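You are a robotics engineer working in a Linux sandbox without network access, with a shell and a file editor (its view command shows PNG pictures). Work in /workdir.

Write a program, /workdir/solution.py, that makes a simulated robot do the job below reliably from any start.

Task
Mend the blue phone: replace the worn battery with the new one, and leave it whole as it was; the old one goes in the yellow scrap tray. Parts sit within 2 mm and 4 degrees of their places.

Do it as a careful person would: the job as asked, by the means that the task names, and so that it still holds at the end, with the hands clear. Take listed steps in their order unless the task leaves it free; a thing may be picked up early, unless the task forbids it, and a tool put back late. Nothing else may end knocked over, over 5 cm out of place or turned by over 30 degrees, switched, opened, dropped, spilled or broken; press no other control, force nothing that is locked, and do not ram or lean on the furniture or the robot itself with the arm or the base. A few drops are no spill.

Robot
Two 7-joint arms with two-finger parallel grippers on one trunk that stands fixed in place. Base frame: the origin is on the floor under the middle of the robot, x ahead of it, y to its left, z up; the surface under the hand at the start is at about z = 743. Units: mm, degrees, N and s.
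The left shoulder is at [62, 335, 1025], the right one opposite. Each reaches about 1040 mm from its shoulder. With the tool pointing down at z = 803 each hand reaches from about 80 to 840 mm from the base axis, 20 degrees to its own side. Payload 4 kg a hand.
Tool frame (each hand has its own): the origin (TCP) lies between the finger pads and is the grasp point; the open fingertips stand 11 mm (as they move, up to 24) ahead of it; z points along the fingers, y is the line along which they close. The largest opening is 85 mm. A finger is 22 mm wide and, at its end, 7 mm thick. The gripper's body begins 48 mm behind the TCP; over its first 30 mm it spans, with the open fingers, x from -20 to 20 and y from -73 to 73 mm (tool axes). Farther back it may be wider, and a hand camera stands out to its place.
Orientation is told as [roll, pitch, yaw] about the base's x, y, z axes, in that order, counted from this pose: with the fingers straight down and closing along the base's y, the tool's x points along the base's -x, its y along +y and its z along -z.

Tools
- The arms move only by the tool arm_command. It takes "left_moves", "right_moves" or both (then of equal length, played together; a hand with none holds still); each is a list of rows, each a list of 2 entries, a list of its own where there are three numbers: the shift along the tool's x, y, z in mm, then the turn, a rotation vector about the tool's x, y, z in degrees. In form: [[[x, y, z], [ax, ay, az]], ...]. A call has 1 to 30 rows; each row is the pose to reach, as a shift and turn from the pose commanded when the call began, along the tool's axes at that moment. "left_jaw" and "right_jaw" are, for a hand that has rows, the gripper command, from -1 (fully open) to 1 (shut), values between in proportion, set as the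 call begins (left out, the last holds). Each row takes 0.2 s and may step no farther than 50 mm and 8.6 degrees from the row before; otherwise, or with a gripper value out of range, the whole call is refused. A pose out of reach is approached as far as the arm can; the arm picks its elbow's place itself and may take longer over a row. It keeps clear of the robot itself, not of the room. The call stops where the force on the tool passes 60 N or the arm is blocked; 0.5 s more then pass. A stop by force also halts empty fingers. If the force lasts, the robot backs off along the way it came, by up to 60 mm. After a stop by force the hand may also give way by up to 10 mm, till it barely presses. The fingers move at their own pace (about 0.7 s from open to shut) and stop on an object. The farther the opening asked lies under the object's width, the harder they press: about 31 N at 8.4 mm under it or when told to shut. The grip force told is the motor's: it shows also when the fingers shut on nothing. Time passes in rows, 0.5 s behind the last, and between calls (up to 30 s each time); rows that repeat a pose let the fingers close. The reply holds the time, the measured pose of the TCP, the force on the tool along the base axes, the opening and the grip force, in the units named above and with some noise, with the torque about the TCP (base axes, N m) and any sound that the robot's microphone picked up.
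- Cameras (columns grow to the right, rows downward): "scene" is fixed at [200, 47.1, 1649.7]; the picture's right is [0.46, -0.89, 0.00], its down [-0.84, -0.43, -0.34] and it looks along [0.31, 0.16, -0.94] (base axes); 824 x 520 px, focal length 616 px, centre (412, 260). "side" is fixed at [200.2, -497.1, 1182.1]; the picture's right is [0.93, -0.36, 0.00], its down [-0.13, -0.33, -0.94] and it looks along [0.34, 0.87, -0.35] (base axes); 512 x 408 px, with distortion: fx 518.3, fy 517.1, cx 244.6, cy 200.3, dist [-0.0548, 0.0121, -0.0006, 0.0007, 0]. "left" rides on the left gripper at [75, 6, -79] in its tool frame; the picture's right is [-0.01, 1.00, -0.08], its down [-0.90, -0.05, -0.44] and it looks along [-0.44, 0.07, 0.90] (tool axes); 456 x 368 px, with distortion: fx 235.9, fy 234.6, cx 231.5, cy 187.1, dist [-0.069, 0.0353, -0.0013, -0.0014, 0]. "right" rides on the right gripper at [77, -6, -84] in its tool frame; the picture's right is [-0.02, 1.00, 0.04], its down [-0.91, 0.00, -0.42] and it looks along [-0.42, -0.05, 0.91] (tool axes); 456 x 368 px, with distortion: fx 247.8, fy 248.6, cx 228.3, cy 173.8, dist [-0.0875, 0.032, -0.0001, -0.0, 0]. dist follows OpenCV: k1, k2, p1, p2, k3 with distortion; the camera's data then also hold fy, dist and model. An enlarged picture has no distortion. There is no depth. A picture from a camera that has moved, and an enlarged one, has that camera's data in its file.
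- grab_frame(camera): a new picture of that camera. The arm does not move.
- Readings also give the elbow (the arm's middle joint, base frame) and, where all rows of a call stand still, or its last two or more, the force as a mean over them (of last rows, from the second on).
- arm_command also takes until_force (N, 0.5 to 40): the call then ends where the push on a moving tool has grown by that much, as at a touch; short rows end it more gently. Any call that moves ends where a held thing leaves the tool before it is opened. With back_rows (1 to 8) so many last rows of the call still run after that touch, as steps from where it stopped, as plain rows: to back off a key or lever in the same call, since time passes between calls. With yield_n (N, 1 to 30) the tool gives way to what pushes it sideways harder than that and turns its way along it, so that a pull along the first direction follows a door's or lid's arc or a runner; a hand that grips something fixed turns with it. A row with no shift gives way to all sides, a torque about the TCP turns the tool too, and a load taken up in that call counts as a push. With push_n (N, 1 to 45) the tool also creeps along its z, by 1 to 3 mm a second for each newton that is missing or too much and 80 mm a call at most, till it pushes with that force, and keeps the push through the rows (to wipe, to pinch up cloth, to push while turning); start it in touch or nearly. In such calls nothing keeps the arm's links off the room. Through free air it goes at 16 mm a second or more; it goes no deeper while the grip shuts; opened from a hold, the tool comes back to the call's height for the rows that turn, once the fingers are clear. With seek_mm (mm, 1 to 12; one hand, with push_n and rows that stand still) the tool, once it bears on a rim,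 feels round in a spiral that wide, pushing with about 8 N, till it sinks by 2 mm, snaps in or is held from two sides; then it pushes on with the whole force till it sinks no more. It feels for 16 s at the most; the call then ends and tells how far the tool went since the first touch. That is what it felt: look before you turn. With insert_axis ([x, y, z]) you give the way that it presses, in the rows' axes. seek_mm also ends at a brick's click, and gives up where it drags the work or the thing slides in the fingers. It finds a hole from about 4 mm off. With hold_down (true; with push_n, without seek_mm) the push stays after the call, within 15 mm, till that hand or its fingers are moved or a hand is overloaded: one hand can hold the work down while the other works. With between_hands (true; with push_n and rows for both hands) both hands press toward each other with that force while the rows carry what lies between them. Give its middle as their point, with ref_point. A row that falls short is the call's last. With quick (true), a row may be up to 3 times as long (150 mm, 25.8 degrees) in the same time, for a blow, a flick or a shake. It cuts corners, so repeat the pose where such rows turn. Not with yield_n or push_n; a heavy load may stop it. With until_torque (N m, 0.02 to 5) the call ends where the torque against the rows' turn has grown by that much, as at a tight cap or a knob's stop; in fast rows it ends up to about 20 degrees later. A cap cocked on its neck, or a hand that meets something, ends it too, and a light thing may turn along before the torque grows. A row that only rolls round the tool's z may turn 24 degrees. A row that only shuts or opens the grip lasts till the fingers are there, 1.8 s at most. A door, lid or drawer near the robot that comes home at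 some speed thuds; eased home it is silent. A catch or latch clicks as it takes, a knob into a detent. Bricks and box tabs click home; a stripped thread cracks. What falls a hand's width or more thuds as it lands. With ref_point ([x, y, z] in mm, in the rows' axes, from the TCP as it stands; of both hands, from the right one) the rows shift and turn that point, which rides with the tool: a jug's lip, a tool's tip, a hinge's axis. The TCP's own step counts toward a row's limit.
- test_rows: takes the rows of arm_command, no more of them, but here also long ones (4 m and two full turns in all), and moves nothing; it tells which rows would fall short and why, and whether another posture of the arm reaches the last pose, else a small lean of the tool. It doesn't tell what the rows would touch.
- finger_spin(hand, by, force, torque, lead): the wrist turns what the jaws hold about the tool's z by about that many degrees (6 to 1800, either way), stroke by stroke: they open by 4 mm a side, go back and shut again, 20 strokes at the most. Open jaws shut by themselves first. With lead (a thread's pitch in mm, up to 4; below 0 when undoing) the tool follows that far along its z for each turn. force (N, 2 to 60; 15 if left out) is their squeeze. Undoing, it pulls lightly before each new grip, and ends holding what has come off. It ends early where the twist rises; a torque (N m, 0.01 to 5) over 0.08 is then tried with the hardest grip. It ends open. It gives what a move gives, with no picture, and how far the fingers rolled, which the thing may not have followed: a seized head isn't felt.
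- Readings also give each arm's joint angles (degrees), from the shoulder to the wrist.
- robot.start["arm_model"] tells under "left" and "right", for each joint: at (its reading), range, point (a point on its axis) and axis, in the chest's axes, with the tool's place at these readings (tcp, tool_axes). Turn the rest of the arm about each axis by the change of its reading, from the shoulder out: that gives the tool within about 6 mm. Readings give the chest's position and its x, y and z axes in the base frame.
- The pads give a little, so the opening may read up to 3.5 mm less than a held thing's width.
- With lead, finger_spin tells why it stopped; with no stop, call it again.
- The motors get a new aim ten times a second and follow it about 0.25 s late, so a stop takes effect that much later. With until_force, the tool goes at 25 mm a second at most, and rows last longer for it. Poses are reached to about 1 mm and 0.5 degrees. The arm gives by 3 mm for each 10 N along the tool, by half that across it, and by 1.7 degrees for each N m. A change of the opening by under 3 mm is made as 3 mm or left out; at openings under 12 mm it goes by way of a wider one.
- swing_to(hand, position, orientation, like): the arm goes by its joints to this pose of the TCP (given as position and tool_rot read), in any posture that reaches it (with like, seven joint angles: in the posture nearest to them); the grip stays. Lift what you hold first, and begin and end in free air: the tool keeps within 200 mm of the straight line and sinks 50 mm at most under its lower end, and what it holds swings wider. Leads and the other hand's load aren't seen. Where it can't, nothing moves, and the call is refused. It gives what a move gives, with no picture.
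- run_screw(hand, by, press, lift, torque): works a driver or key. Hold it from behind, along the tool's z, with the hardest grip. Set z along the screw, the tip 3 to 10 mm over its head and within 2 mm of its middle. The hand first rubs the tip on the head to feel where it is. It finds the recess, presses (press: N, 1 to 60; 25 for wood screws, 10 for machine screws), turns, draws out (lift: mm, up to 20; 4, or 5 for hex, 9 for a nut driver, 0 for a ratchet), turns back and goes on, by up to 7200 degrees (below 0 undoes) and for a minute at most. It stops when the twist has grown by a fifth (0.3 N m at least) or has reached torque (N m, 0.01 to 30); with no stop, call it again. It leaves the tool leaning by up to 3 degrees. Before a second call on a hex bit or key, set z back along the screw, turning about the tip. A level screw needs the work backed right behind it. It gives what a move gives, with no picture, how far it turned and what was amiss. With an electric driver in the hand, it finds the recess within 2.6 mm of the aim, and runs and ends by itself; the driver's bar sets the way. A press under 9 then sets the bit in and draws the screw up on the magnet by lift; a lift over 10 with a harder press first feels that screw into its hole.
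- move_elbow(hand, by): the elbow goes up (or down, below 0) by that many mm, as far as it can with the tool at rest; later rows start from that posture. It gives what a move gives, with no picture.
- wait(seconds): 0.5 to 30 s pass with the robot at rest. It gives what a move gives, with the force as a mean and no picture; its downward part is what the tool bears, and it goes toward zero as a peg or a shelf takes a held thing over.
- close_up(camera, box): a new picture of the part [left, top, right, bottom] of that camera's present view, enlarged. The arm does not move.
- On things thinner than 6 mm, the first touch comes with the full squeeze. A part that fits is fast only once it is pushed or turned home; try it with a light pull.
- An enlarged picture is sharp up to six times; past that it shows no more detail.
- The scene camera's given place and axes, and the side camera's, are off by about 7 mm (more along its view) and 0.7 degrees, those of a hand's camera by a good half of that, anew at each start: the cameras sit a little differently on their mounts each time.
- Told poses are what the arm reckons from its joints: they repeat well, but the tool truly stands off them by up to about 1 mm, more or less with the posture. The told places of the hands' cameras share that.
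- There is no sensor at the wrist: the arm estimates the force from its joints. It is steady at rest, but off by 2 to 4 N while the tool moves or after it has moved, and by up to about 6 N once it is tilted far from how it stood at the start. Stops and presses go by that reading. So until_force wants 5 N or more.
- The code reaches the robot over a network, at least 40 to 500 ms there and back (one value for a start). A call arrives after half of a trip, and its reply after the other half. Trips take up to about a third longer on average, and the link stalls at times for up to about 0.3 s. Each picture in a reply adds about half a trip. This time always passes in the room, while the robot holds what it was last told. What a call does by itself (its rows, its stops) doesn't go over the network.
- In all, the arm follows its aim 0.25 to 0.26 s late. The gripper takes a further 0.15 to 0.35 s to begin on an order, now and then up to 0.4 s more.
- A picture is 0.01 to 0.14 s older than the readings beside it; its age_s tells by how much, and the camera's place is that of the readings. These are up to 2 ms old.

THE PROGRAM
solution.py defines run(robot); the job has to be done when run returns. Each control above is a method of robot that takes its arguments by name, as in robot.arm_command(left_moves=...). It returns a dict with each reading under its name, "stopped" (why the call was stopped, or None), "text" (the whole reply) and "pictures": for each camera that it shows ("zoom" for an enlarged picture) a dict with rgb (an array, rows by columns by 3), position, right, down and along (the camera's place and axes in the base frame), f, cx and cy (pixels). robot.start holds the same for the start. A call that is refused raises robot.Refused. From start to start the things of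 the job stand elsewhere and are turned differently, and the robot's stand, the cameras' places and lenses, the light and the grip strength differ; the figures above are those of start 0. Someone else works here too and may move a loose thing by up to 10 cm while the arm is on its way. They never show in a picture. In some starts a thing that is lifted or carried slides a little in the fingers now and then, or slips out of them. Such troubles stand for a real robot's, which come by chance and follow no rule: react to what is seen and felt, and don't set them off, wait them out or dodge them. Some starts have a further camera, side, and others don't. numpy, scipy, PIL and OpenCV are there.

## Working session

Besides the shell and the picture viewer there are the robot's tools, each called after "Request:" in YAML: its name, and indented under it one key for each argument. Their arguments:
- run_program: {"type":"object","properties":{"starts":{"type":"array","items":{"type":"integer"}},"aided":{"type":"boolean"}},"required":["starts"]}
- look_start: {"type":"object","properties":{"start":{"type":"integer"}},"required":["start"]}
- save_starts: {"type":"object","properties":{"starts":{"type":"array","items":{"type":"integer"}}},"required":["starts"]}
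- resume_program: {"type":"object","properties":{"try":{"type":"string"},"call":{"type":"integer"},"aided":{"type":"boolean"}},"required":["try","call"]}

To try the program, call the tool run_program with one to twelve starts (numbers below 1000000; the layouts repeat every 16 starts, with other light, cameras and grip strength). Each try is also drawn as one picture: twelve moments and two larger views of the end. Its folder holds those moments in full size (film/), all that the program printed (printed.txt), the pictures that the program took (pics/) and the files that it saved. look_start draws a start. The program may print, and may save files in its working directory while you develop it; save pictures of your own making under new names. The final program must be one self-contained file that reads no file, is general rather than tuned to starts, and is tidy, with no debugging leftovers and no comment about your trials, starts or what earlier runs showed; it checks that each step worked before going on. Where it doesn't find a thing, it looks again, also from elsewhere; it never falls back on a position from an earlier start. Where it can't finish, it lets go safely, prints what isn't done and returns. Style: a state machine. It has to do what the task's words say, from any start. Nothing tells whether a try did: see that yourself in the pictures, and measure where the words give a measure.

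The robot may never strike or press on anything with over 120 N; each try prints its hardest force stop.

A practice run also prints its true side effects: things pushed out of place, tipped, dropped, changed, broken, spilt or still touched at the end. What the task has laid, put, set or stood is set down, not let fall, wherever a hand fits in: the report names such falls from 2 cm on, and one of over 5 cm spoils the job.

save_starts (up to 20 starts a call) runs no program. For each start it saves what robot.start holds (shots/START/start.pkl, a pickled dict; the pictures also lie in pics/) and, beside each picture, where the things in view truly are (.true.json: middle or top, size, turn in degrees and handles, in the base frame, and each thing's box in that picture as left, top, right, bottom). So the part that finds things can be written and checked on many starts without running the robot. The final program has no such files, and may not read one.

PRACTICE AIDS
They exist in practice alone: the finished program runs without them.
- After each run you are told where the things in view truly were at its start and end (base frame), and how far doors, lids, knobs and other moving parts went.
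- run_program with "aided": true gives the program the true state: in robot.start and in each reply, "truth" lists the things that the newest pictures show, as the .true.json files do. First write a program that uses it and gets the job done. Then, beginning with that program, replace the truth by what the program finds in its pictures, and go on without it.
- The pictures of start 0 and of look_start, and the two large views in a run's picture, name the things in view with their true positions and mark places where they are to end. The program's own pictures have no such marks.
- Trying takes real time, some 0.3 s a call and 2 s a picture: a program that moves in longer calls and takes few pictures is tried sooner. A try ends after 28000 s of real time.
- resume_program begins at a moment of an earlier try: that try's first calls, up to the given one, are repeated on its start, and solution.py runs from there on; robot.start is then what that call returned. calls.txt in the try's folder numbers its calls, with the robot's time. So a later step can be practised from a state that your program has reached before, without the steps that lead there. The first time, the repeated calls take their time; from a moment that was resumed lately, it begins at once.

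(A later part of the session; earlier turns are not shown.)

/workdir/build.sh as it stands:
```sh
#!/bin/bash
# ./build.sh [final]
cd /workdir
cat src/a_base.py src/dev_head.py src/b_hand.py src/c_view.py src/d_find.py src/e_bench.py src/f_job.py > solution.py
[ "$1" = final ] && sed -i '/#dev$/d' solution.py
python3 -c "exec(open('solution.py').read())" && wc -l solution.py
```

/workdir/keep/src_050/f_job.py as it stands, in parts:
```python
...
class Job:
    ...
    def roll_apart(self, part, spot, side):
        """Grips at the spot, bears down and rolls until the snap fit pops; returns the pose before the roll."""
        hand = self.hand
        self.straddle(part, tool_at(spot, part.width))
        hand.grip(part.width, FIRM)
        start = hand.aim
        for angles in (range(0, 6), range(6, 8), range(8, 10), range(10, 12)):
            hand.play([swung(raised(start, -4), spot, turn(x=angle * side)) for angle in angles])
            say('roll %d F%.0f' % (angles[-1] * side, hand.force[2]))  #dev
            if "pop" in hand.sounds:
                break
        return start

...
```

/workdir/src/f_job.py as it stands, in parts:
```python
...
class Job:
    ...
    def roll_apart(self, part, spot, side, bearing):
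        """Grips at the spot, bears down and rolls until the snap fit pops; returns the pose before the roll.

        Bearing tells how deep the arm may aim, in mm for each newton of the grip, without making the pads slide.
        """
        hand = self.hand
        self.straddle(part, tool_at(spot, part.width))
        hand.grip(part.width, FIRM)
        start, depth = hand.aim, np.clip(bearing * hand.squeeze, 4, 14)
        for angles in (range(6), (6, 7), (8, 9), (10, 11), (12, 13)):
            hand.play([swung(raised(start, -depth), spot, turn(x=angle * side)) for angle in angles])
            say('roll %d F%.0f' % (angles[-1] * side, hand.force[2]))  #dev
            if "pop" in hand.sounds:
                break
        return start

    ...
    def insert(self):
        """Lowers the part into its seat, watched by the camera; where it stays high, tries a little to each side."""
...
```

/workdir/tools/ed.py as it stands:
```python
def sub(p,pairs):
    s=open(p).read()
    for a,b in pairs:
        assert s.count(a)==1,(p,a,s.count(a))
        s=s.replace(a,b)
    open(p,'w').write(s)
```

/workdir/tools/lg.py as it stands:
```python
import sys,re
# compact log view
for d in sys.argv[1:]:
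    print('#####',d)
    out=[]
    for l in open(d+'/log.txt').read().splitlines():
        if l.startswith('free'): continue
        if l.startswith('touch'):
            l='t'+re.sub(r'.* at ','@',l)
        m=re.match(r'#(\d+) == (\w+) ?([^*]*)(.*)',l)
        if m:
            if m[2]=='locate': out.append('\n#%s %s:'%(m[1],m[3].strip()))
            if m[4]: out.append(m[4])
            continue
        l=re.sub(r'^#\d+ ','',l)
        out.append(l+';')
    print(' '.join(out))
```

Request:
run_program:
  starts: [140,6,136,114,11]
  aided: true

```text
start 140: the program ran to its end; ended at 1167 s after 1109 calls; force stops 0; side effects: none; picture: runs/053_start140/film.png
truly, at the start (base frame, mm): new battery middle [451.0, -148.0, 760.0], turned -62.0 degrees; phone chassis middle [578.0, -65.0, 774.0], turned -95.0 degrees; blue back cover middle [578.0, -65.0, 778.0], turned -95.0 degrees; scrap top [604.0, -232.0, 748.0], turned -87.0 degrees; blue parts board middle [589.0, 132.0, 747.0], turned -140.0 degrees; small battery board middle [465.0, -177.0, 751.0], turned -59.0 degrees; yellow scrap tray middle [604.0, -232.0, 756.0], turned -87.0 degrees; blue cleaning caddy middle [476.0, -543.0, 764.0], turned -95.0 degrees; white keymat middle [541.0, 388.0, 760.0], turned -99.0 degrees; clear screen lens middle [607.0, 378.0, 758.0], turned -99.0 degrees; small display middle [672.0, 367.0, 758.0], turned -99.0 degrees
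truly, at the end (base frame, mm): new battery middle [451.0, -148.0, 760.0], turned -62.0 degrees; phone chassis middle [578.0, -65.0, 774.0], turned -95.0 degrees; black inner frame middle [578.0, -65.0, 777.0], turned -95.0 degrees; blue back cover middle [586.0, 94.0, 755.0], turned -55.0 degrees; scrap top [604.0, -232.0, 748.0], turned -87.0 degrees; small battery board middle [465.0, -177.0, 751.0], turned -59.0 degrees; blue parts board middle [589.0, 133.0, 747.0], turned -140.0 degrees; yellow scrap tray middle [604.0, -232.0, 756.0], turned -87.0 degrees; blue cleaning caddy middle [476.0, -543.0, 764.0], turned -95.0 degrees; leaflet middle [841.0, -95.0, 867.0], turned -92.0 degrees; white spray bottle middle [615.0, -711.0, 797.0], turned -95.0 degrees
fasten: the inner frame does not sit right
fasten: the inner frame does not sit right

start 6: the program ran to its end; ended at 1173 s after 987 calls; force stops 0; side effects: none; picture: runs/053_start6/film.png
truly, at the start (base frame, mm): new battery middle [478.0, 132.0, 759.0], turned -119.0 degrees; phone chassis middle [579.0, 258.0, 771.0], turned -79.0 degrees; blue back cover middle [579.0, 258.0, 775.0], turned -79.0 degrees; scrap top [652.0, 98.0, 749.0], turned -93.0 degrees; blue parts board middle [567.0, 463.0, 748.0], turned -125.0 degrees; small display middle [532.0, 682.0, 759.0], turned -100.0 degrees; clear screen lens middle [466.0, 693.0, 759.0], turned -100.0 degrees; white keymat middle [399.0, 705.0, 761.0], turned -100.0 degrees; small battery board middle [466.0, 97.0, 751.0], turned -106.0 degrees; red front cover middle [508.0, 763.0, 755.0], turned -100.0 degrees; wide parts board middle [478.0, 766.0, 751.0], turned -100.0 degrees; silver arrow pad middle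 [408.0, 780.0, 761.0], turned -100.0 degrees; leaflet middle [833.0, 223.0, 880.0], turned -81.0 degrees; yellow scrap tray middle [652.0, 98.0, 757.0], turned -93.0 degrees
truly, at the end (base frame, mm): new battery middle [478.0, 132.0, 759.0], turned -119.0 degrees; phone chassis middle [579.0, 258.0, 771.0], turned -79.0 degrees; black inner frame middle [579.0, 258.0, 774.0], turned -79.0 degrees; blue back cover middle [558.0, 421.0, 755.0], turned -119.0 degrees; scrap top [652.0, 98.0, 749.0], turned -93.0 degrees; small battery board middle [466.0, 97.0, 751.0], turned -106.0 degrees; yellow scrap tray middle [652.0, 98.0, 757.0], turned -93.0 degrees; blue parts board middle [567.0, 463.0, 748.0], turned -125.0 degrees; leaflet middle [833.0, 223.0, 880.0], turned -81.0 degrees
the whole phone came up with the inner frame; putting it back
the whole phone came up with the inner frame; putting it back

start 136: the program ran to its end; ended at 1033 s after 958 calls; force stops 0; side effects: none; picture: runs/053_start136/film.png
truly, at the start (base frame, mm): new battery middle [786.0, -45.0, 750.0], turned -120.0 degrees; phone chassis middle [697.0, 68.0, 763.0], turned -78.0 degrees; blue back cover middle [697.0, 68.0, 767.0], turned -78.0 degrees; scrap top [601.0, -116.0, 738.0], turned -46.0 degrees; blue parts board middle [619.0, 241.0, 737.0], turned 60.0 degrees; yellow scrap tray middle [601.0, -116.0, 747.0], turned -46.0 degrees; white keymat middle [635.0, 494.0, 750.0], turned -32.0 degrees; silver arrow pad middle [567.0, 532.0, 750.0], turned -32.0 degrees
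truly, at the end (base frame, mm): new battery middle [786.0, -45.0, 750.0], turned -120.0 degrees; phone chassis middle [697.0, 68.0, 763.0], turned -78.0 degrees; black inner frame middle [697.0, 68.0, 766.0], turned -78.0 degrees; blue back cover middle [630.0, 214.0, 745.0], turned -38.0 degrees; scrap top [601.0, -116.0, 738.0], turned -46.0 degrees; yellow scrap tray middle [601.0, -116.0, 747.0], turned -46.0 degrees; blue parts board middle [619.0, 241.0, 737.0], turned 60.0 degrees; small battery board middle [785.0, -78.0, 740.0], turned -96.0 degrees; leaflet middle [927.0, 149.0, 862.0], turned -69.0 degrees

start 114: the program ran to its end; ended at 885 s after 814 calls; force stops 0; side effects: none; picture: runs/053_start114/film.png
truly, at the start (base frame, mm): new battery middle [465.0, -47.0, 752.0], turned 111.0 degrees; phone chassis middle [570.0, 108.0, 765.0], turned -90.0 degrees; blue back cover middle [570.0, 108.0, 768.0], turned -90.0 degrees; scrap top [621.0, -27.0, 740.0], turned -78.0 degrees; small battery board middle [471.0, -84.0, 743.0], turned -77.0 degrees; blue parts board middle [545.0, 346.0, 739.0], turned -56.0 degrees; yellow scrap tray middle [621.0, -27.0, 748.0], turned -78.0 degrees; blue cleaning caddy middle [471.0, -368.0, 755.0], turned -90.0 degrees; leaflet middle [806.0, 185.0, 871.0], turned -92.0 degrees; white keymat middle [476.0, 606.0, 752.0], turned -92.0 degrees; clear screen lens middle [539.0, 604.0, 750.0], turned -92.0 degrees
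truly, at the end (base frame, mm): new battery middle [465.0, -47.0, 752.0], turned 111.0 degrees; phone chassis middle [570.0, 108.0, 765.0], turned -90.0 degrees; black inner frame middle [570.0, 108.0, 767.0], turned -90.0 degrees; blue back cover middle [557.0, 302.0, 746.0], turned -60.0 degrees; scrap top [621.0, -27.0, 740.0], turned -78.0 degrees; small battery board middle [471.0, -84.0, 743.0], turned -77.0 degrees; yellow scrap tray middle [621.0, -27.0, 748.0], turned -78.0 degrees; blue parts board middle [545.0, 346.0, 739.0], turned -56.0 degrees; blue cleaning caddy middle [471.0, -368.0, 755.0], turned -90.0 degrees; white spray bottle middle [661.0, -529.0, 792.0], turned -90.0 degrees; leaflet middle [806.0, 185.0, 871.0], turned -92.0 degrees; small wooden rack middle [631.0, -597.0, 775.0], turned -90.0 degrees

start 11: the program ran to its end; ended at 1299 s after 1056 calls; force stops 0; side effects: none; picture: runs/053_start11/film.png
truly, at the start (base frame, mm): new battery middle [723.0, -322.0, 753.0], turned 81.0 degrees; phone chassis middle [713.0, -130.0, 766.0], turned -98.0 degrees; blue back cover middle [713.0, -130.0, 770.0], turned -98.0 degrees; scrap top [587.0, -270.0, 740.0], turned 71.0 degrees; blue parts board middle [724.0, 87.0, 740.0], turned -66.0 degrees; yellow scrap tray middle [587.0, -270.0, 749.0], turned 71.0 degrees; blue cleaning caddy middle [586.0, -602.0, 756.0], turned -98.0 degrees; small display middle [716.0, 294.0, 751.0], turned -147.0 degrees; clear screen lens middle [680.0, 350.0, 751.0], turned -147.0 degrees; small battery board middle [730.0, -295.0, 743.0], turned 75.0 degrees
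truly, at the end (base frame, mm): new battery middle [723.0, -322.0, 753.0], turned 81.0 degrees; phone chassis middle [713.0, -130.0, 766.0], turned -98.0 degrees; black inner frame middle [713.0, -130.0, 769.0], turned -97.0 degrees; blue back cover middle [581.0, -22.0, 741.0], turned -58.0 degrees; scrap top [587.0, -270.0, 740.0], turned 71.0 degrees; yellow scrap tray middle [587.0, -270.0, 749.0], turned 71.0 degrees; small battery board middle [730.0, -295.0, 743.0], turned 75.0 degrees; blue parts board middle [724.0, 87.0, 740.0], turned -66.0 degrees; white keymat middle [644.0, 406.0, 753.0], turned -147.0 degrees; leaflet middle [966.0, -118.0, 871.0], turned -99.0 degrees
```

```bash
cd /workdir && for r in runs/053_*; do echo ${r#runs/}; python3 tools/lg.py $r | grep "inner frame.*roll" | sed "s/^#[0-9]* inner frame>seat:/F/; s/seat ([^)]*); //; s/\(rest [^;]*\);.*/\1/; s/held ([^ ]* \([^ ]*\) \([^ ]*\) \([^ ]*\)[^)]*)/h \1 \2 \3/; s/rest 1.00.*/ok/; s/roll //g; s/grip [^ ]* //; s/lag [^;]*; //" | cut -c1-160; done
```

```text
053_start11
F 96N; -5 F19; -7 F18; -9 F17; -11 F15; *pop h .2 -.2 1.7; ok
F 96N; -5 F21; -7 F19; -9 F18; -11 F17; *pop h .3 -.5 1.5; ok
F 97N; -5 F20; -7 F19; -9 F19; -11 F21 *pop; h .3 -.2 1.3; ok
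F 97N; -5 F17; -7 F16; -9 F17; -11 F23 *pop; h .1 -.3 1.4; ok
F 96N; -5 F20; -7 F19; -9 F13; -11 F22 *pop; h -.1 -1.1 .1; ok
F 97N; -5 F17; -7 F16; -9 F20 *pop; h 0 0 1.5; ok
F 96N; -5 F18; -7 F19; -9 F19 *pop; h .1 -.3 1.8; ok
F 97N; -5 F22; -7 F21; -9 F19; -11 F17; *pop h .2 -.3 1.8; ok
053_start114
F 25N; -5 F7; -7 F10 *pop; h 1.3 .4 3.3; ok
F 26N; -5 F9 *pop; h 1.2 -.2 2.9; ok
F 26N; -5 F10 *pop; h 1.4 .4 3.1; ok
F 26N; -5 F10 *pop; h 1.0 .2 3.0; ok
F 26N; -5 F10 *pop; h 1.0 .1 2.9; ok
F 26N; -5 F8; -7 F11 *pop; h 1.2 .2 3.1; ok
F 25N; -5 F9 *pop; h 1.0 -.3 2.4; ok
F 25N; -5 F10 *pop; h .8 .1 2.8; ok
053_start136
F t@-0.5 F2; press F52 (0 -.2 -.7 0); 32N; -5 F6 *pop; h .1 -.9 1.1; ok
F 33N; -5 F7 *pop; h .1 -.8 1.1; ok
F 33N; -5 F7 *pop; h .2 -.9 1.1; ok
F 33N; -5 F8 *pop; h .2 -.5 1.3; ok
F 33N; -5 F9 *pop; h .4 -.4 1.5; ok
F 33N; -5 F7 *pop; h .3 -1.0 .9; ok
F 32N; -5 F6 *pop; h .2 -.4 1.9; ok
F 33N; -5 F6 *pop; h .4 -.8 1.0; ok
053_start140
F 75N; -5 F12; -7 F11; -9 F9; -11 F20 *pop; h .5 -.5 1.6; ok
F 75N; -5 F13; -7 F12; -9 F16 *pop; h .5 -.7 1.1; ok
F 75N; -5 F11; -7 F11; -9 F20 *pop; h .4 -1.0 .5; ok
F 74N; -5 F11; -7 F12; -9 F20 *pop; h .6 -.9 .8; ok
F 74N; -5 F14; -7 F13; -9 F12; -11 F20 *pop; h .7 -.4 1.8; ok
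F 75N; -5 F12; -7 F11; -9 F21 *pop; h .6 -1.2 .9; ok
F 75N; -5 F15; -7 F12; -9 F10; -11 F21 *pop; h .7 -.6 1.0; ok
F 75N; -5 F14; -7 F13; -9 F20 *pop; h .6 -.8 1.0; ok
053_start6
F 36N; -5 F13 *pop; h .1 -.5 .5; ok
F 37N; -5 F11 *pop; h .2 -.4 .9; ok
F 37N; -5 F9 *pop; *pop *snap h 1.4 -1.4 2.7; rest None
F 37N; 5 F12 *pop; h -.1 -.3 -.7; ok
F 37N; -5 F13 *pop; h .2 -.7 .7; ok
F 36N; -5 F13 *pop; h 0 .1 1.1; ok
F 38N; -5 F11 *pop; h 0 -.3 .5; ok
F 37N; -5 F9 *pop; *pop h .8 -2.1 3.1; rest None
F 37N; 5 F13 *pop; h -.3 -.6 -.4; ok
F 37N; -5 F12 *pop; h .5 -.4 1.1; ok
```

```bash
cd /workdir && python3 - <<'E'
import sys; sys.path.insert(0,'tools')
from ed import sub
sub('src/f_job.py',[('for angles in (range(0, 6), range(6, 8), range(8, 10), range(10, 12)):','for angles in (range(6), (6, 7), (8, 9), (10, 11), (12, 13)):')])
E
python3 tools/lg.py runs/053_start140 | grep -B0 -A1 "does not sit" | sed 's/.*rest [^;]*;//' | cut -c1-420; ./build.sh final; awk 'length>120 {print FNR": "$0}' solution.py; python3 -m pyflakes solution.py 2>&1 | head; ./build.sh
```

```text
 t@0.7 F4; insert (.2 .1 1.1 -.1 0 .2); press F22 (.4 -.6 -.2 0); opened 1.6 0N; released (-.6 2.1 .3 .1 0 -.7); sits (-.2 1.9 1.3 0 0 -.5); TROUBLE the inner frame does not sit right; 
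 t@1.0 F6; insert (.4 -.5 1.0 .1 -.3 0); press F21 (0 -.2 -.3 0); opened 2.2 0N; released (-.1 -.1 .2 -.1 .3 .4); sits (.6 -.2 1.4 0 0 .4); t@-0.5 F5; press F40 (-.1 .1 -1.5 .1) *snap; press F52 (0 .2 -.7 0); sits (.2 -.4 .1 0 0 .5); 
--
 t@1.1 F3; insert (.5 0 1.0 0 0 -.2); press F21 (.1 -.7 -.1 .1); opened 1.6 0N; released (-1.6 -9.9 1.0 6.6 0 4.0); sits (-1.2 -9.6 2.5 6.6 0 3.9); TROUBLE the inner frame does not sit right; 
#65 inner frame>seat: grip 0.2 20N; lag -0.8; held (.8 .1 -.2 -.2 -.1 .1); t@1.4 F3; insert (.3 .3 1.1 .1 .1 -.2); press F22 (.1 -.4 -.2 0); opened 2.2 2N; released (-.3 -.5 .4 -.1 -.1 -.5); sits (-.1 -.3 1.2 0 0 -.8); t@-0.0 F3; press F38 (.3 -.1 -1.9 0) *snap; press F51 (0 0 -.6 0); sits (.2 -.2 .3 0 0 -.5); 
1402 solution.py
python3.13: No module named pyflakes
1453 solution.py
```

Request:
run_program:
  starts: [145,146,147,148,149,150,151,152,153,154,155,156]

```text
start 145: the program ran to its end; ended at 838 s after 724 calls; force stops 0; side effects: none; picture: runs/054_start145/film.png
truly, at the start (base frame, mm): new battery middle [435.0, 90.0, 762.0], turned -83.0 degrees; phone chassis middle [595.0, 164.0, 774.0], turned -88.0 degrees; blue back cover middle [595.0, 164.0, 778.0], turned -88.0 degrees; scrap top [637.0, 5.0, 750.0], turned -98.0 degrees; small battery board middle [426.0, 56.0, 753.0], turned -99.0 degrees; yellow scrap tray middle [637.0, 5.0, 759.0], turned -98.0 degrees; blue parts board middle [562.0, 360.0, 750.0], turned -89.0 degrees; blue cleaning caddy middle [553.0, -323.0, 767.0], turned -88.0 degrees; white keymat middle [501.0, 590.0, 763.0], turned -73.0 degrees; leaflet middle [830.0, 180.0, 884.0], turned -92.0 degrees
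truly, at the end (base frame, mm): new battery middle [585.0, 164.0, 776.0], turned -88.0 degrees; phone chassis middle [595.0, 164.0, 774.0], turned -88.0 degrees; amber flex link middle [585.0, 163.0, 777.0], turned -87.0 degrees; black inner frame middle [595.0, 164.0, 777.0], turned -88.0 degrees; blue back cover middle [595.0, 164.0, 778.0], turned -88.0 degrees; worn battery middle [642.0, -18.0, 753.0], turned 119.0 degrees; scrap top [637.0, 5.0, 751.0], turned -98.0 degrees; small battery board middle [427.0, 56.0, 753.0], turned -99.0 degrees; blue parts board middle [562.0, 360.0, 750.0], turned -89.0 degrees; yellow scrap tray middle [637.0, 5.0, 759.0], turned -98.0 degrees; blue cleaning caddy middle [553.0, -323.0, 767.0], turned -88.0 degrees; leaflet middle [830.0, 180.0, 884.0], turned -92.0 degrees; white spray bottle middle [686.0, -514.0, 799.0], turned -81.0 degrees
scrap: the part is not between the fingers
looking for the worn battery
fasten: the flex link does not sit right
The battery is replaced, the phone is closed and the worn battery lies in the tray.

start 146: the program ran to its end; ended at 932 s after 667 calls; force stops 0; side effects: none; picture: runs/054_start146/film.png
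truly, at the start (base frame, mm): new battery middle [465.0, -47.0, 752.0], turned 111.0 degrees; phone chassis middle [570.0, 108.0, 765.0], turned -90.0 degrees; blue back cover middle [570.0, 108.0, 768.0], turned -90.0 degrees; scrap top [621.0, -27.0, 740.0], turned -78.0 degrees; blue parts board middle [545.0, 346.0, 739.0], turned -56.0 degrees; small battery board middle [471.0, -84.0, 743.0], turned -77.0 degrees; yellow scrap tray middle [621.0, -27.0, 748.0], turned -78.0 degrees; leaflet middle [806.0, 185.0, 871.0], turned -92.0 degrees; blue cleaning caddy middle [471.0, -368.0, 755.0], turned -90.0 degrees
truly, at the end (base frame, mm): new battery middle [560.0, 108.0, 766.0], turned -90.0 degrees; phone chassis middle [570.0, 108.0, 765.0], turned -90.0 degrees; amber flex link middle [560.0, 109.0, 767.0], turned -90.0 degrees; black inner frame middle [570.0, 108.0, 767.0], turned -90.0 degrees; blue back cover middle [570.0, 108.0, 768.0], turned -90.0 degrees; worn battery middle [621.0, -25.0, 742.0], turned 102.0 degrees; scrap top [621.0, -26.0, 740.0], turned -78.0 degrees; small battery board middle [471.0, -85.0, 743.0], turned -77.0 degrees; yellow scrap tray middle [621.0, -26.0, 748.0], turned -78.0 degrees; blue parts board middle [545.0, 346.0, 739.0], turned -56.0 degrees; blue cleaning caddy middle [471.0, -368.0, 755.0], turned -90.0 degrees; white spray bottle middle [661.0, -529.0, 792.0], turned -90.0 degrees; leaflet middle [806.0, 185.0, 871.0], turned -92.0 degrees; small wooden rack middle [631.0, -597.0, 775.0], turned -90.0 degrees; yellow dust brush middle [660.0, -667.0, 799.0], turned -90.0 degrees
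The battery is replaced, the phone is closed and the worn battery lies in the tray.

start 147: the program ran to its end; ended at 823 s after 716 calls; force stops 0; side effects: none; picture: runs/054_start147/film.png
truly, at the start (base frame, mm): new battery middle [540.0, -77.0, 751.0], turned 110.0 degrees; phone chassis middle [657.0, 61.0, 766.0], turned -82.0 degrees; blue back cover middle [657.0, 61.0, 769.0], turned -82.0 degrees; scrap top [730.0, -50.0, 738.0], turned -66.0 degrees; blue parts board middle [608.0, 288.0, 738.0], turned -70.0 degrees; small battery board middle [543.0, -107.0, 742.0], turned -80.0 degrees; leaflet middle [874.0, 146.0, 858.0], turned -78.0 degrees; white keymat middle [536.0, 502.0, 750.0], turned -86.0 degrees; yellow scrap tray middle [730.0, -50.0, 747.0], turned -66.0 degrees; clear screen lens middle [603.0, 507.0, 749.0], turned -86.0 degrees
truly, at the end (base frame, mm): new battery middle [647.0, 60.0, 767.0], turned -82.0 degrees; phone chassis middle [657.0, 61.0, 766.0], turned -82.0 degrees; amber flex link middle [646.0, 60.0, 769.0], turned -83.0 degrees; black inner frame middle [657.0, 61.0, 768.0], turned -82.0 degrees; blue back cover middle [657.0, 61.0, 769.0], turned -82.0 degrees; worn battery middle [732.0, -48.0, 741.0], turned -96.0 degrees; scrap top [730.0, -50.0, 738.0], turned -66.0 degrees; small battery board middle [543.0, -107.0, 742.0], turned -80.0 degrees; yellow scrap tray middle [730.0, -50.0, 747.0], turned -66.0 degrees; blue parts board middle [608.0, 288.0, 738.0], turned -70.0 degrees; leaflet middle [874.0, 146.0, 858.0], turned -78.0 degrees; blue cleaning caddy middle [641.0, -429.0, 754.0], turned -82.0 degrees
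The battery is replaced, the phone is closed and the worn battery lies in the tray.

start 148: the program ran to its end; ended at 837 s after 772 calls; force stops 0; side effects: none; picture: runs/054_start148/film.png
truly, at the start (base frame, mm): new battery middle [575.0, -181.0, 746.0], turned 87.0 degrees; phone chassis middle [573.0, 4.0, 759.0], turned -96.0 degrees; blue back cover middle [573.0, 4.0, 763.0], turned -96.0 degrees; scrap top [441.0, -118.0, 735.0], turned 94.0 degrees; yellow scrap tray middle [441.0, -118.0, 744.0], turned 94.0 degrees; small battery board middle [582.0, -150.0, 738.0], turned 67.0 degrees; blue parts board middle [582.0, 226.0, 735.0], turned -64.0 degrees; blue cleaning caddy middle [479.0, -482.0, 750.0], turned -81.0 degrees; leaflet middle [810.0, 15.0, 869.0], turned -91.0 degrees
truly, at the end (base frame, mm): new battery middle [564.0, 5.0, 761.0], turned -96.0 degrees; phone chassis middle [573.0, 4.0, 759.0], turned -96.0 degrees; amber flex link middle [564.0, 5.0, 762.0], turned -95.0 degrees; black inner frame middle [573.0, 4.0, 762.0], turned -96.0 degrees; blue back cover middle [573.0, 4.0, 763.0], turned -96.0 degrees; worn battery middle [441.0, -114.0, 738.0], turned -86.0 degrees; scrap top [440.0, -115.0, 735.0], turned 94.0 degrees; yellow scrap tray middle [440.0, -115.0, 744.0], turned 94.0 degrees; small battery board middle [582.0, -150.0, 738.0], turned 67.0 degrees; blue parts board middle [582.0, 226.0, 735.0], turned -64.0 degrees; blue cleaning caddy middle [479.0, -482.0, 750.0], turned -81.0 degrees; white spray bottle middle [603.0, -643.0, 789.0], turned -96.0 degrees; leaflet middle [810.0, 15.0, 869.0], turned -91.0 degrees; small wooden rack middle [568.0, -704.0, 769.0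], turned -96.0 degrees
the whole phone came up with the back cover; putting it back
The battery is replaced, the phone is closed and the worn battery lies in the tray.

start 149: the program ran to its end; ended at 816 s after 657 calls; force stops 0; side effects: none; picture: runs/054_start149/film.png
truly, at the start (base frame, mm): new battery middle [617.0, 18.0, 749.0], turned -94.0 degrees; phone chassis middle [558.0, 120.0, 762.0], turned -91.0 degrees; blue back cover middle [558.0, 120.0, 766.0], turned -91.0 degrees; scrap top [463.0, -33.0, 737.0], turned -82.0 degrees; blue parts board middle [488.0, 311.0, 736.0], turned -111.0 degrees; yellow scrap tray middle [463.0, -33.0, 745.0], turned -82.0 degrees; small battery board middle [612.0, -12.0, 740.0], turned -103.0 degrees; blue cleaning caddy middle [516.0, -371.0, 752.0], turned -78.0 degrees; small display middle [541.0, 547.0, 748.0], turned -121.0 degrees; clear screen lens middle [486.0, 579.0, 748.0], turned -121.0 degrees; white keymat middle [432.0, 612.0, 749.0], turned -121.0 degrees
truly, at the end (base frame, mm): new battery middle [548.0, 120.0, 764.0], turned -91.0 degrees; phone chassis middle [558.0, 120.0, 762.0], turned -91.0 degrees; amber flex link middle [548.0, 120.0, 765.0], turned -91.0 degrees; blue back cover middle [558.0, 120.0, 766.0], turned -91.0 degrees; worn battery middle [464.0, -32.0, 740.0], turned -82.0 degrees; scrap top [464.0, -33.0, 737.0], turned -82.0 degrees; yellow scrap tray middle [464.0, -33.0, 745.0], turned -82.0 degrees; blue parts board middle [488.0, 312.0, 736.0], turned -111.0 degrees; small battery board middle [612.0, -12.0, 740.0], turned -103.0 degrees; blue cleaning caddy middle [516.0, -371.0, 752.0], turned -78.0 degrees; white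 spray bottle middle [642.0, -521.0, 789.0], turned -91.0 degrees; small wooden rack middle [613.0, -586.0, 771.0], turned -91.0 degrees; yellow dust brush middle [640.0, -653.0, 793.0], turned -91.0 degrees; leaflet middle [815.0, 104.0, 860.0], turned -96.0 degrees
The battery is replaced, the phone is closed and the worn battery lies in the tray.

start 150: the program ran to its end; ended at 1110 s after 773 calls; force stops 0; side effects: none; picture: runs/054_start150/film.png
truly, at the start (base frame, mm): new battery middle [478.0, 132.0, 759.0], turned -119.0 degrees; phone chassis middle [579.0, 258.0, 771.0], turned -79.0 degrees; blue back cover middle [579.0, 258.0, 775.0], turned -79.0 degrees; scrap top [652.0, 98.0, 749.0], turned -93.0 degrees; small battery board middle [466.0, 97.0, 751.0], turned -106.0 degrees; blue parts board middle [567.0, 463.0, 748.0], turned -125.0 degrees; clear screen lens middle [466.0, 693.0, 759.0], turned -100.0 degrees; small display middle [532.0, 682.0, 759.0], turned -100.0 degrees; white keymat middle [399.0, 705.0, 761.0], turned -100.0 degrees; yellow scrap tray middle [652.0, 98.0, 757.0], turned -93.0 degrees; blue cleaning caddy middle [606.0, -255.0, 765.0], turned -59.0 degrees; red front cover middle [508.0, 763.0, 755.0], turned -100.0 degrees; silver arrow pad middle [408.0, 780.0, 761.0], turned -100.0 degrees; wide parts board middle [478.0, 766.0, 751.0], turned -100.0 degrees
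truly, at the end (base frame, mm): new battery middle [570.0, 257.0, 773.0], turned -79.0 degrees; phone chassis middle [579.0, 258.0, 771.0], turned -79.0 degrees; amber flex link middle [570.0, 257.0, 774.0], turned -80.0 degrees; black inner frame middle [579.0, 258.0, 774.0], turned -79.0 degrees; blue back cover middle [579.0, 258.0, 775.0], turned -79.0 degrees; worn battery middle [651.0, 97.0, 751.0], turned 86.0 degrees; scrap top [651.0, 98.0, 749.0], turned -93.0 degrees; small battery board middle [466.0, 97.0, 751.0], turned -106.0 degrees; yellow scrap tray middle [651.0, 98.0, 757.0], turned -93.0 degrees; blue parts board middle [567.0, 463.0, 748.0], turned -125.0 degrees; leaflet middle [833.0, 223.0, 880.0], turned -81.0 degrees
insert: the part is not between the fingers
looking for the new battery
The battery is replaced, the phone is closed and the worn battery lies in the tray.

start 151: the program ran to its end; ended at 755 s after 700 calls; force stops 0; side effects: none; picture: runs/054_start151/film.png
truly, at the start (base frame, mm): new battery middle [512.0, -20.0, 762.0], turned 124.0 degrees; phone chassis middle [654.0, 99.0, 775.0], turned -86.0 degrees; blue back cover middle [654.0, 99.0, 779.0], turned -86.0 degrees; scrap top [700.0, -29.0, 751.0], turned -66.0 degrees; small battery board middle [522.0, -49.0, 754.0], turned -65.0 degrees; blue parts board middle [642.0, 326.0, 751.0], turned -26.0 degrees; white keymat middle [556.0, 551.0, 763.0], turned -78.0 degrees; yellow scrap tray middle [700.0, -29.0, 760.0], turned -66.0 degrees; blue cleaning caddy middle [622.0, -391.0, 768.0], turned -83.0 degrees; clear screen lens middle [619.0, 564.0, 762.0], turned -78.0 degrees
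truly, at the end (base frame, mm): new battery middle [645.0, 99.0, 777.0], turned -86.0 degrees; phone chassis middle [654.0, 99.0, 775.0], turned -86.0 degrees; black inner frame middle [654.0, 99.0, 778.0], turned -86.0 degrees; blue back cover middle [654.0, 99.0, 779.0], turned -86.0 degrees; worn battery middle [702.0, -27.0, 754.0], turned -96.0 degrees; scrap top [701.0, -29.0, 751.0], turned -66.0 degrees; small battery board middle [522.0, -49.0, 754.0], turned -65.0 degrees; yellow scrap tray middle [701.0, -29.0, 760.0], turned -66.0 degrees; blue parts board middle [642.0, 326.0, 751.0], turned -26.0 degrees; blue cleaning caddy middle [622.0, -391.0, 768.0], turned -83.0 degrees; leaflet middle [901.0, 163.0, 888.0], turned -89.0 degrees
The battery is replaced, the phone is closed and the worn battery lies in the tray.

start 152: the program ran to its end; ended at 771 s after 675 calls; force stops 0; side effects: none; picture: runs/054_start152/film.png
truly, at the start (base frame, mm): new battery middle [786.0, -45.0, 750.0], turned -120.0 degrees; phone chassis middle [697.0, 68.0, 763.0], turned -78.0 degrees; blue back cover middle [697.0, 68.0, 767.0], turned -78.0 degrees; scrap top [601.0, -116.0, 738.0], turned -46.0 degrees; yellow scrap tray middle [601.0, -116.0, 747.0], turned -46.0 degrees; blue parts board middle [619.0, 241.0, 737.0], turned 60.0 degrees; small battery board middle [785.0, -78.0, 740.0], turned -96.0 degrees; blue cleaning caddy middle [774.0, -414.0, 754.0], turned -77.0 degrees
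truly, at the end (base frame, mm): new battery middle [688.0, 66.0, 765.0], turned -78.0 degrees; phone chassis middle [697.0, 68.0, 763.0], turned -78.0 degrees; blue back cover middle [697.0, 68.0, 767.0], turned -78.0 degrees; worn battery middle [602.0, -115.0, 740.0], turned -45.0 degrees; scrap top [601.0, -116.0, 738.0], turned -46.0 degrees; yellow scrap tray middle [601.0, -116.0, 747.0], turned -46.0 degrees; blue parts board middle [618.0, 242.0, 737.0], turned 60.0 degrees; small battery board middle [785.0, -78.0, 740.0], turned -96.0 degrees; leaflet middle [927.0, 149.0, 862.0], turned -69.0 degrees
The battery is replaced, the phone is closed and the worn battery lies in the tray.

start 153: the program ran to its end; ended at 775 s after 687 calls; force stops 0; side effects: none; picture: runs/054_start153/film.png
truly, at the start (base frame, mm): new battery middle [606.0, 5.0, 748.0], turned 129.0 degrees; phone chassis middle [694.0, 198.0, 761.0], turned -80.0 degrees; blue back cover middle [694.0, 198.0, 764.0], turned -80.0 degrees; scrap top [768.0, 37.0, 736.0], turned -65.0 degrees; blue parts board middle [603.0, 376.0, 735.0], turned -119.0 degrees; small battery board middle [622.0, -19.0, 739.0], turned -51.0 degrees; small display middle [592.0, 669.0, 747.0], turned -101.0 degrees; clear screen lens middle [529.0, 681.0, 746.0], turned -101.0 degrees; leaflet middle [932.0, 273.0, 868.0], turned -87.0 degrees
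truly, at the end (base frame, mm): new battery middle [685.0, 196.0, 762.0], turned -80.0 degrees; phone chassis middle [694.0, 198.0, 761.0], turned -80.0 degrees; amber flex link middle [684.0, 196.0, 764.0], turned -80.0 degrees; black inner frame middle [694.0, 198.0, 763.0], turned -80.0 degrees; blue back cover middle [694.0, 198.0, 764.0], turned -80.0 degrees; worn battery middle [770.0, 39.0, 739.0], turned -95.0 degrees; scrap top [768.0, 37.0, 736.0], turned -65.0 degrees; small battery board middle [622.0, -19.0, 739.0], turned -51.0 degrees; blue parts board middle [604.0, 375.0, 735.0], turned -119.0 degrees; yellow scrap tray middle [768.0, 37.0, 745.0], turned -65.0 degrees; leaflet middle [932.0, 273.0, 868.0], turned -87.0 degrees
The battery is replaced, the phone is closed and the worn battery lies in the tray.

start 154: the program ran to its end; ended at 866 s after 691 calls; force stops 0; side effects: none; picture: runs/054_start154/film.png
truly, at the start (base frame, mm): new battery middle [519.0, 7.0, 749.0], turned 69.0 degrees; phone chassis middle [689.0, 27.0, 763.0], turned -95.0 degrees; blue back cover middle [689.0, 27.0, 767.0], turned -95.0 degrees; scrap top [709.0, -118.0, 737.0], turned -84.0 degrees; small battery board middle [517.0, -26.0, 740.0], turned -90.0 degrees; blue parts board middle [672.0, 253.0, 737.0], turned -96.0 degrees; yellow scrap tray middle [709.0, -118.0, 746.0], turned -84.0 degrees; blue cleaning caddy middle [557.0, -494.0, 755.0], turned -73.0 degrees; small display middle [658.0, 450.0, 748.0], turned -149.0 degrees; clear screen lens middle [625.0, 505.0, 748.0], turned -149.0 degrees
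truly, at the end (base frame, mm): new battery middle [680.0, 27.0, 765.0], turned -96.0 degrees; phone chassis middle [689.0, 27.0, 763.0], turned -95.0 degrees; amber flex link middle [679.0, 28.0, 766.0], turned -96.0 degrees; blue back cover middle [689.0, 27.0, 767.0], turned -96.0 degrees; worn battery middle [711.0, -118.0, 740.0], turned -115.0 degrees; scrap top [709.0, -118.0, 737.0], turned -84.0 degrees; small battery board middle [517.0, -26.0, 740.0], turned -90.0 degrees; yellow scrap tray middle [709.0, -118.0, 746.0], turned -84.0 degrees; blue parts board middle [672.0, 253.0, 737.0], turned -96.0 degrees; blue cleaning caddy middle [557.0, -494.0, 755.0], turned -73.0 degrees; leaflet middle [935.0, 57.0, 873.0], turned -92.0 degrees
The battery is replaced, the phone is closed and the worn battery lies in the tray.

start 155: the program ran to its end; ended at 807 s after 686 calls; force stops 0; side effects: none; picture: runs/054_start155/film.png
truly, at the start (base frame, mm): new battery middle [723.0, -322.0, 753.0], turned 81.0 degrees; phone chassis middle [713.0, -130.0, 766.0], turned -98.0 degrees; blue back cover middle [713.0, -130.0, 770.0], turned -98.0 degrees; scrap top [587.0, -270.0, 740.0], turned 71.0 degrees; blue cleaning caddy middle [586.0, -602.0, 756.0], turned -98.0 degrees; yellow scrap tray middle [587.0, -270.0, 749.0], turned 71.0 degrees; small battery board middle [730.0, -295.0, 743.0], turned 75.0 degrees; blue parts board middle [724.0, 87.0, 740.0], turned -66.0 degrees
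truly, at the end (base frame, mm): new battery middle [703.0, -128.0, 768.0], turned -98.0 degrees; phone chassis middle [713.0, -130.0, 766.0], turned -98.0 degrees; blue back cover middle [713.0, -130.0, 770.0], turned -98.0 degrees; worn battery middle [586.0, -271.0, 743.0], turned -109.0 degrees; scrap top [588.0, -270.0, 740.0], turned 71.0 degrees; yellow scrap tray middle [588.0, -270.0, 749.0], turned 71.0 degrees; small battery board middle [730.0, -295.0, 743.0], turned 75.0 degrees; blue parts board middle [724.0, 87.0, 740.0], turned -66.0 degrees; white keymat middle [644.0, 406.0, 753.0], turned -147.0 degrees; leaflet middle [966.0, -118.0, 871.0], turned -99.0 degrees
looking for the flex link
The battery is replaced, the phone is closed and the worn battery lies in the tray.

start 156: the program ran to its end; ended at 952 s after 762 calls; force stops 0; side effects: none; picture: runs/054_start156/film.png
truly, at the start (base frame, mm): new battery middle [451.0, -148.0, 760.0], turned -62.0 degrees; phone chassis middle [578.0, -65.0, 774.0], turned -95.0 degrees; blue back cover middle [578.0, -65.0, 778.0], turned -95.0 degrees; scrap top [604.0, -232.0, 748.0], turned -87.0 degrees; blue parts board middle [589.0, 132.0, 747.0], turned -140.0 degrees; white keymat middle [541.0, 388.0, 760.0], turned -99.0 degrees; clear screen lens middle [607.0, 378.0, 758.0], turned -99.0 degrees; small battery board middle [465.0, -177.0, 751.0], turned -59.0 degrees; small display middle [672.0, 367.0, 758.0], turned -99.0 degrees; yellow scrap tray middle [604.0, -232.0, 756.0], turned -87.0 degrees; leaflet middle [841.0, -95.0, 867.0], turned -92.0 degrees; blue cleaning caddy middle [476.0, -543.0, 764.0], turned -95.0 degrees; silver arrow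 pad middle [550.0, 464.0, 760.0], turned -99.0 degrees; wide parts board middle [618.0, 452.0, 750.0], turned -99.0 degrees; red front cover middle [647.0, 449.0, 754.0], turned -99.0 degrees
truly, at the end (base frame, mm): new battery middle [567.0, -64.0, 776.0], turned -95.0 degrees; phone chassis middle [578.0, -65.0, 774.0], turned -95.0 degrees; amber flex link middle [567.0, -64.0, 777.0], turned -95.0 degrees; black inner frame middle [578.0, -65.0, 777.0], turned -95.0 degrees; blue back cover middle [578.0, -65.0, 778.0], turned -95.0 degrees; worn battery middle [605.0, -231.0, 751.0], turned -118.0 degrees; scrap top [604.0, -232.0, 748.0], turned -87.0 degrees; small battery board middle [465.0, -177.0, 751.0], turned -59.0 degrees; blue parts board middle [589.0, 132.0, 747.0], turned -140.0 degrees; blue cleaning caddy middle [476.0, -543.0, 764.0], turned -95.0 degrees; yellow scrap tray middle [604.0, -232.0, 756.0], turned -87.0 degrees; white spray bottle middle [615.0, -711.0, 797.0], turned -95.0 degrees; leaflet middle [841.0, -95.0, 867.0], turned -92.0 degrees
fasten: the flex link does not sit right
The battery is replaced, the phone is closed and the worn battery lies in the tray.
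```

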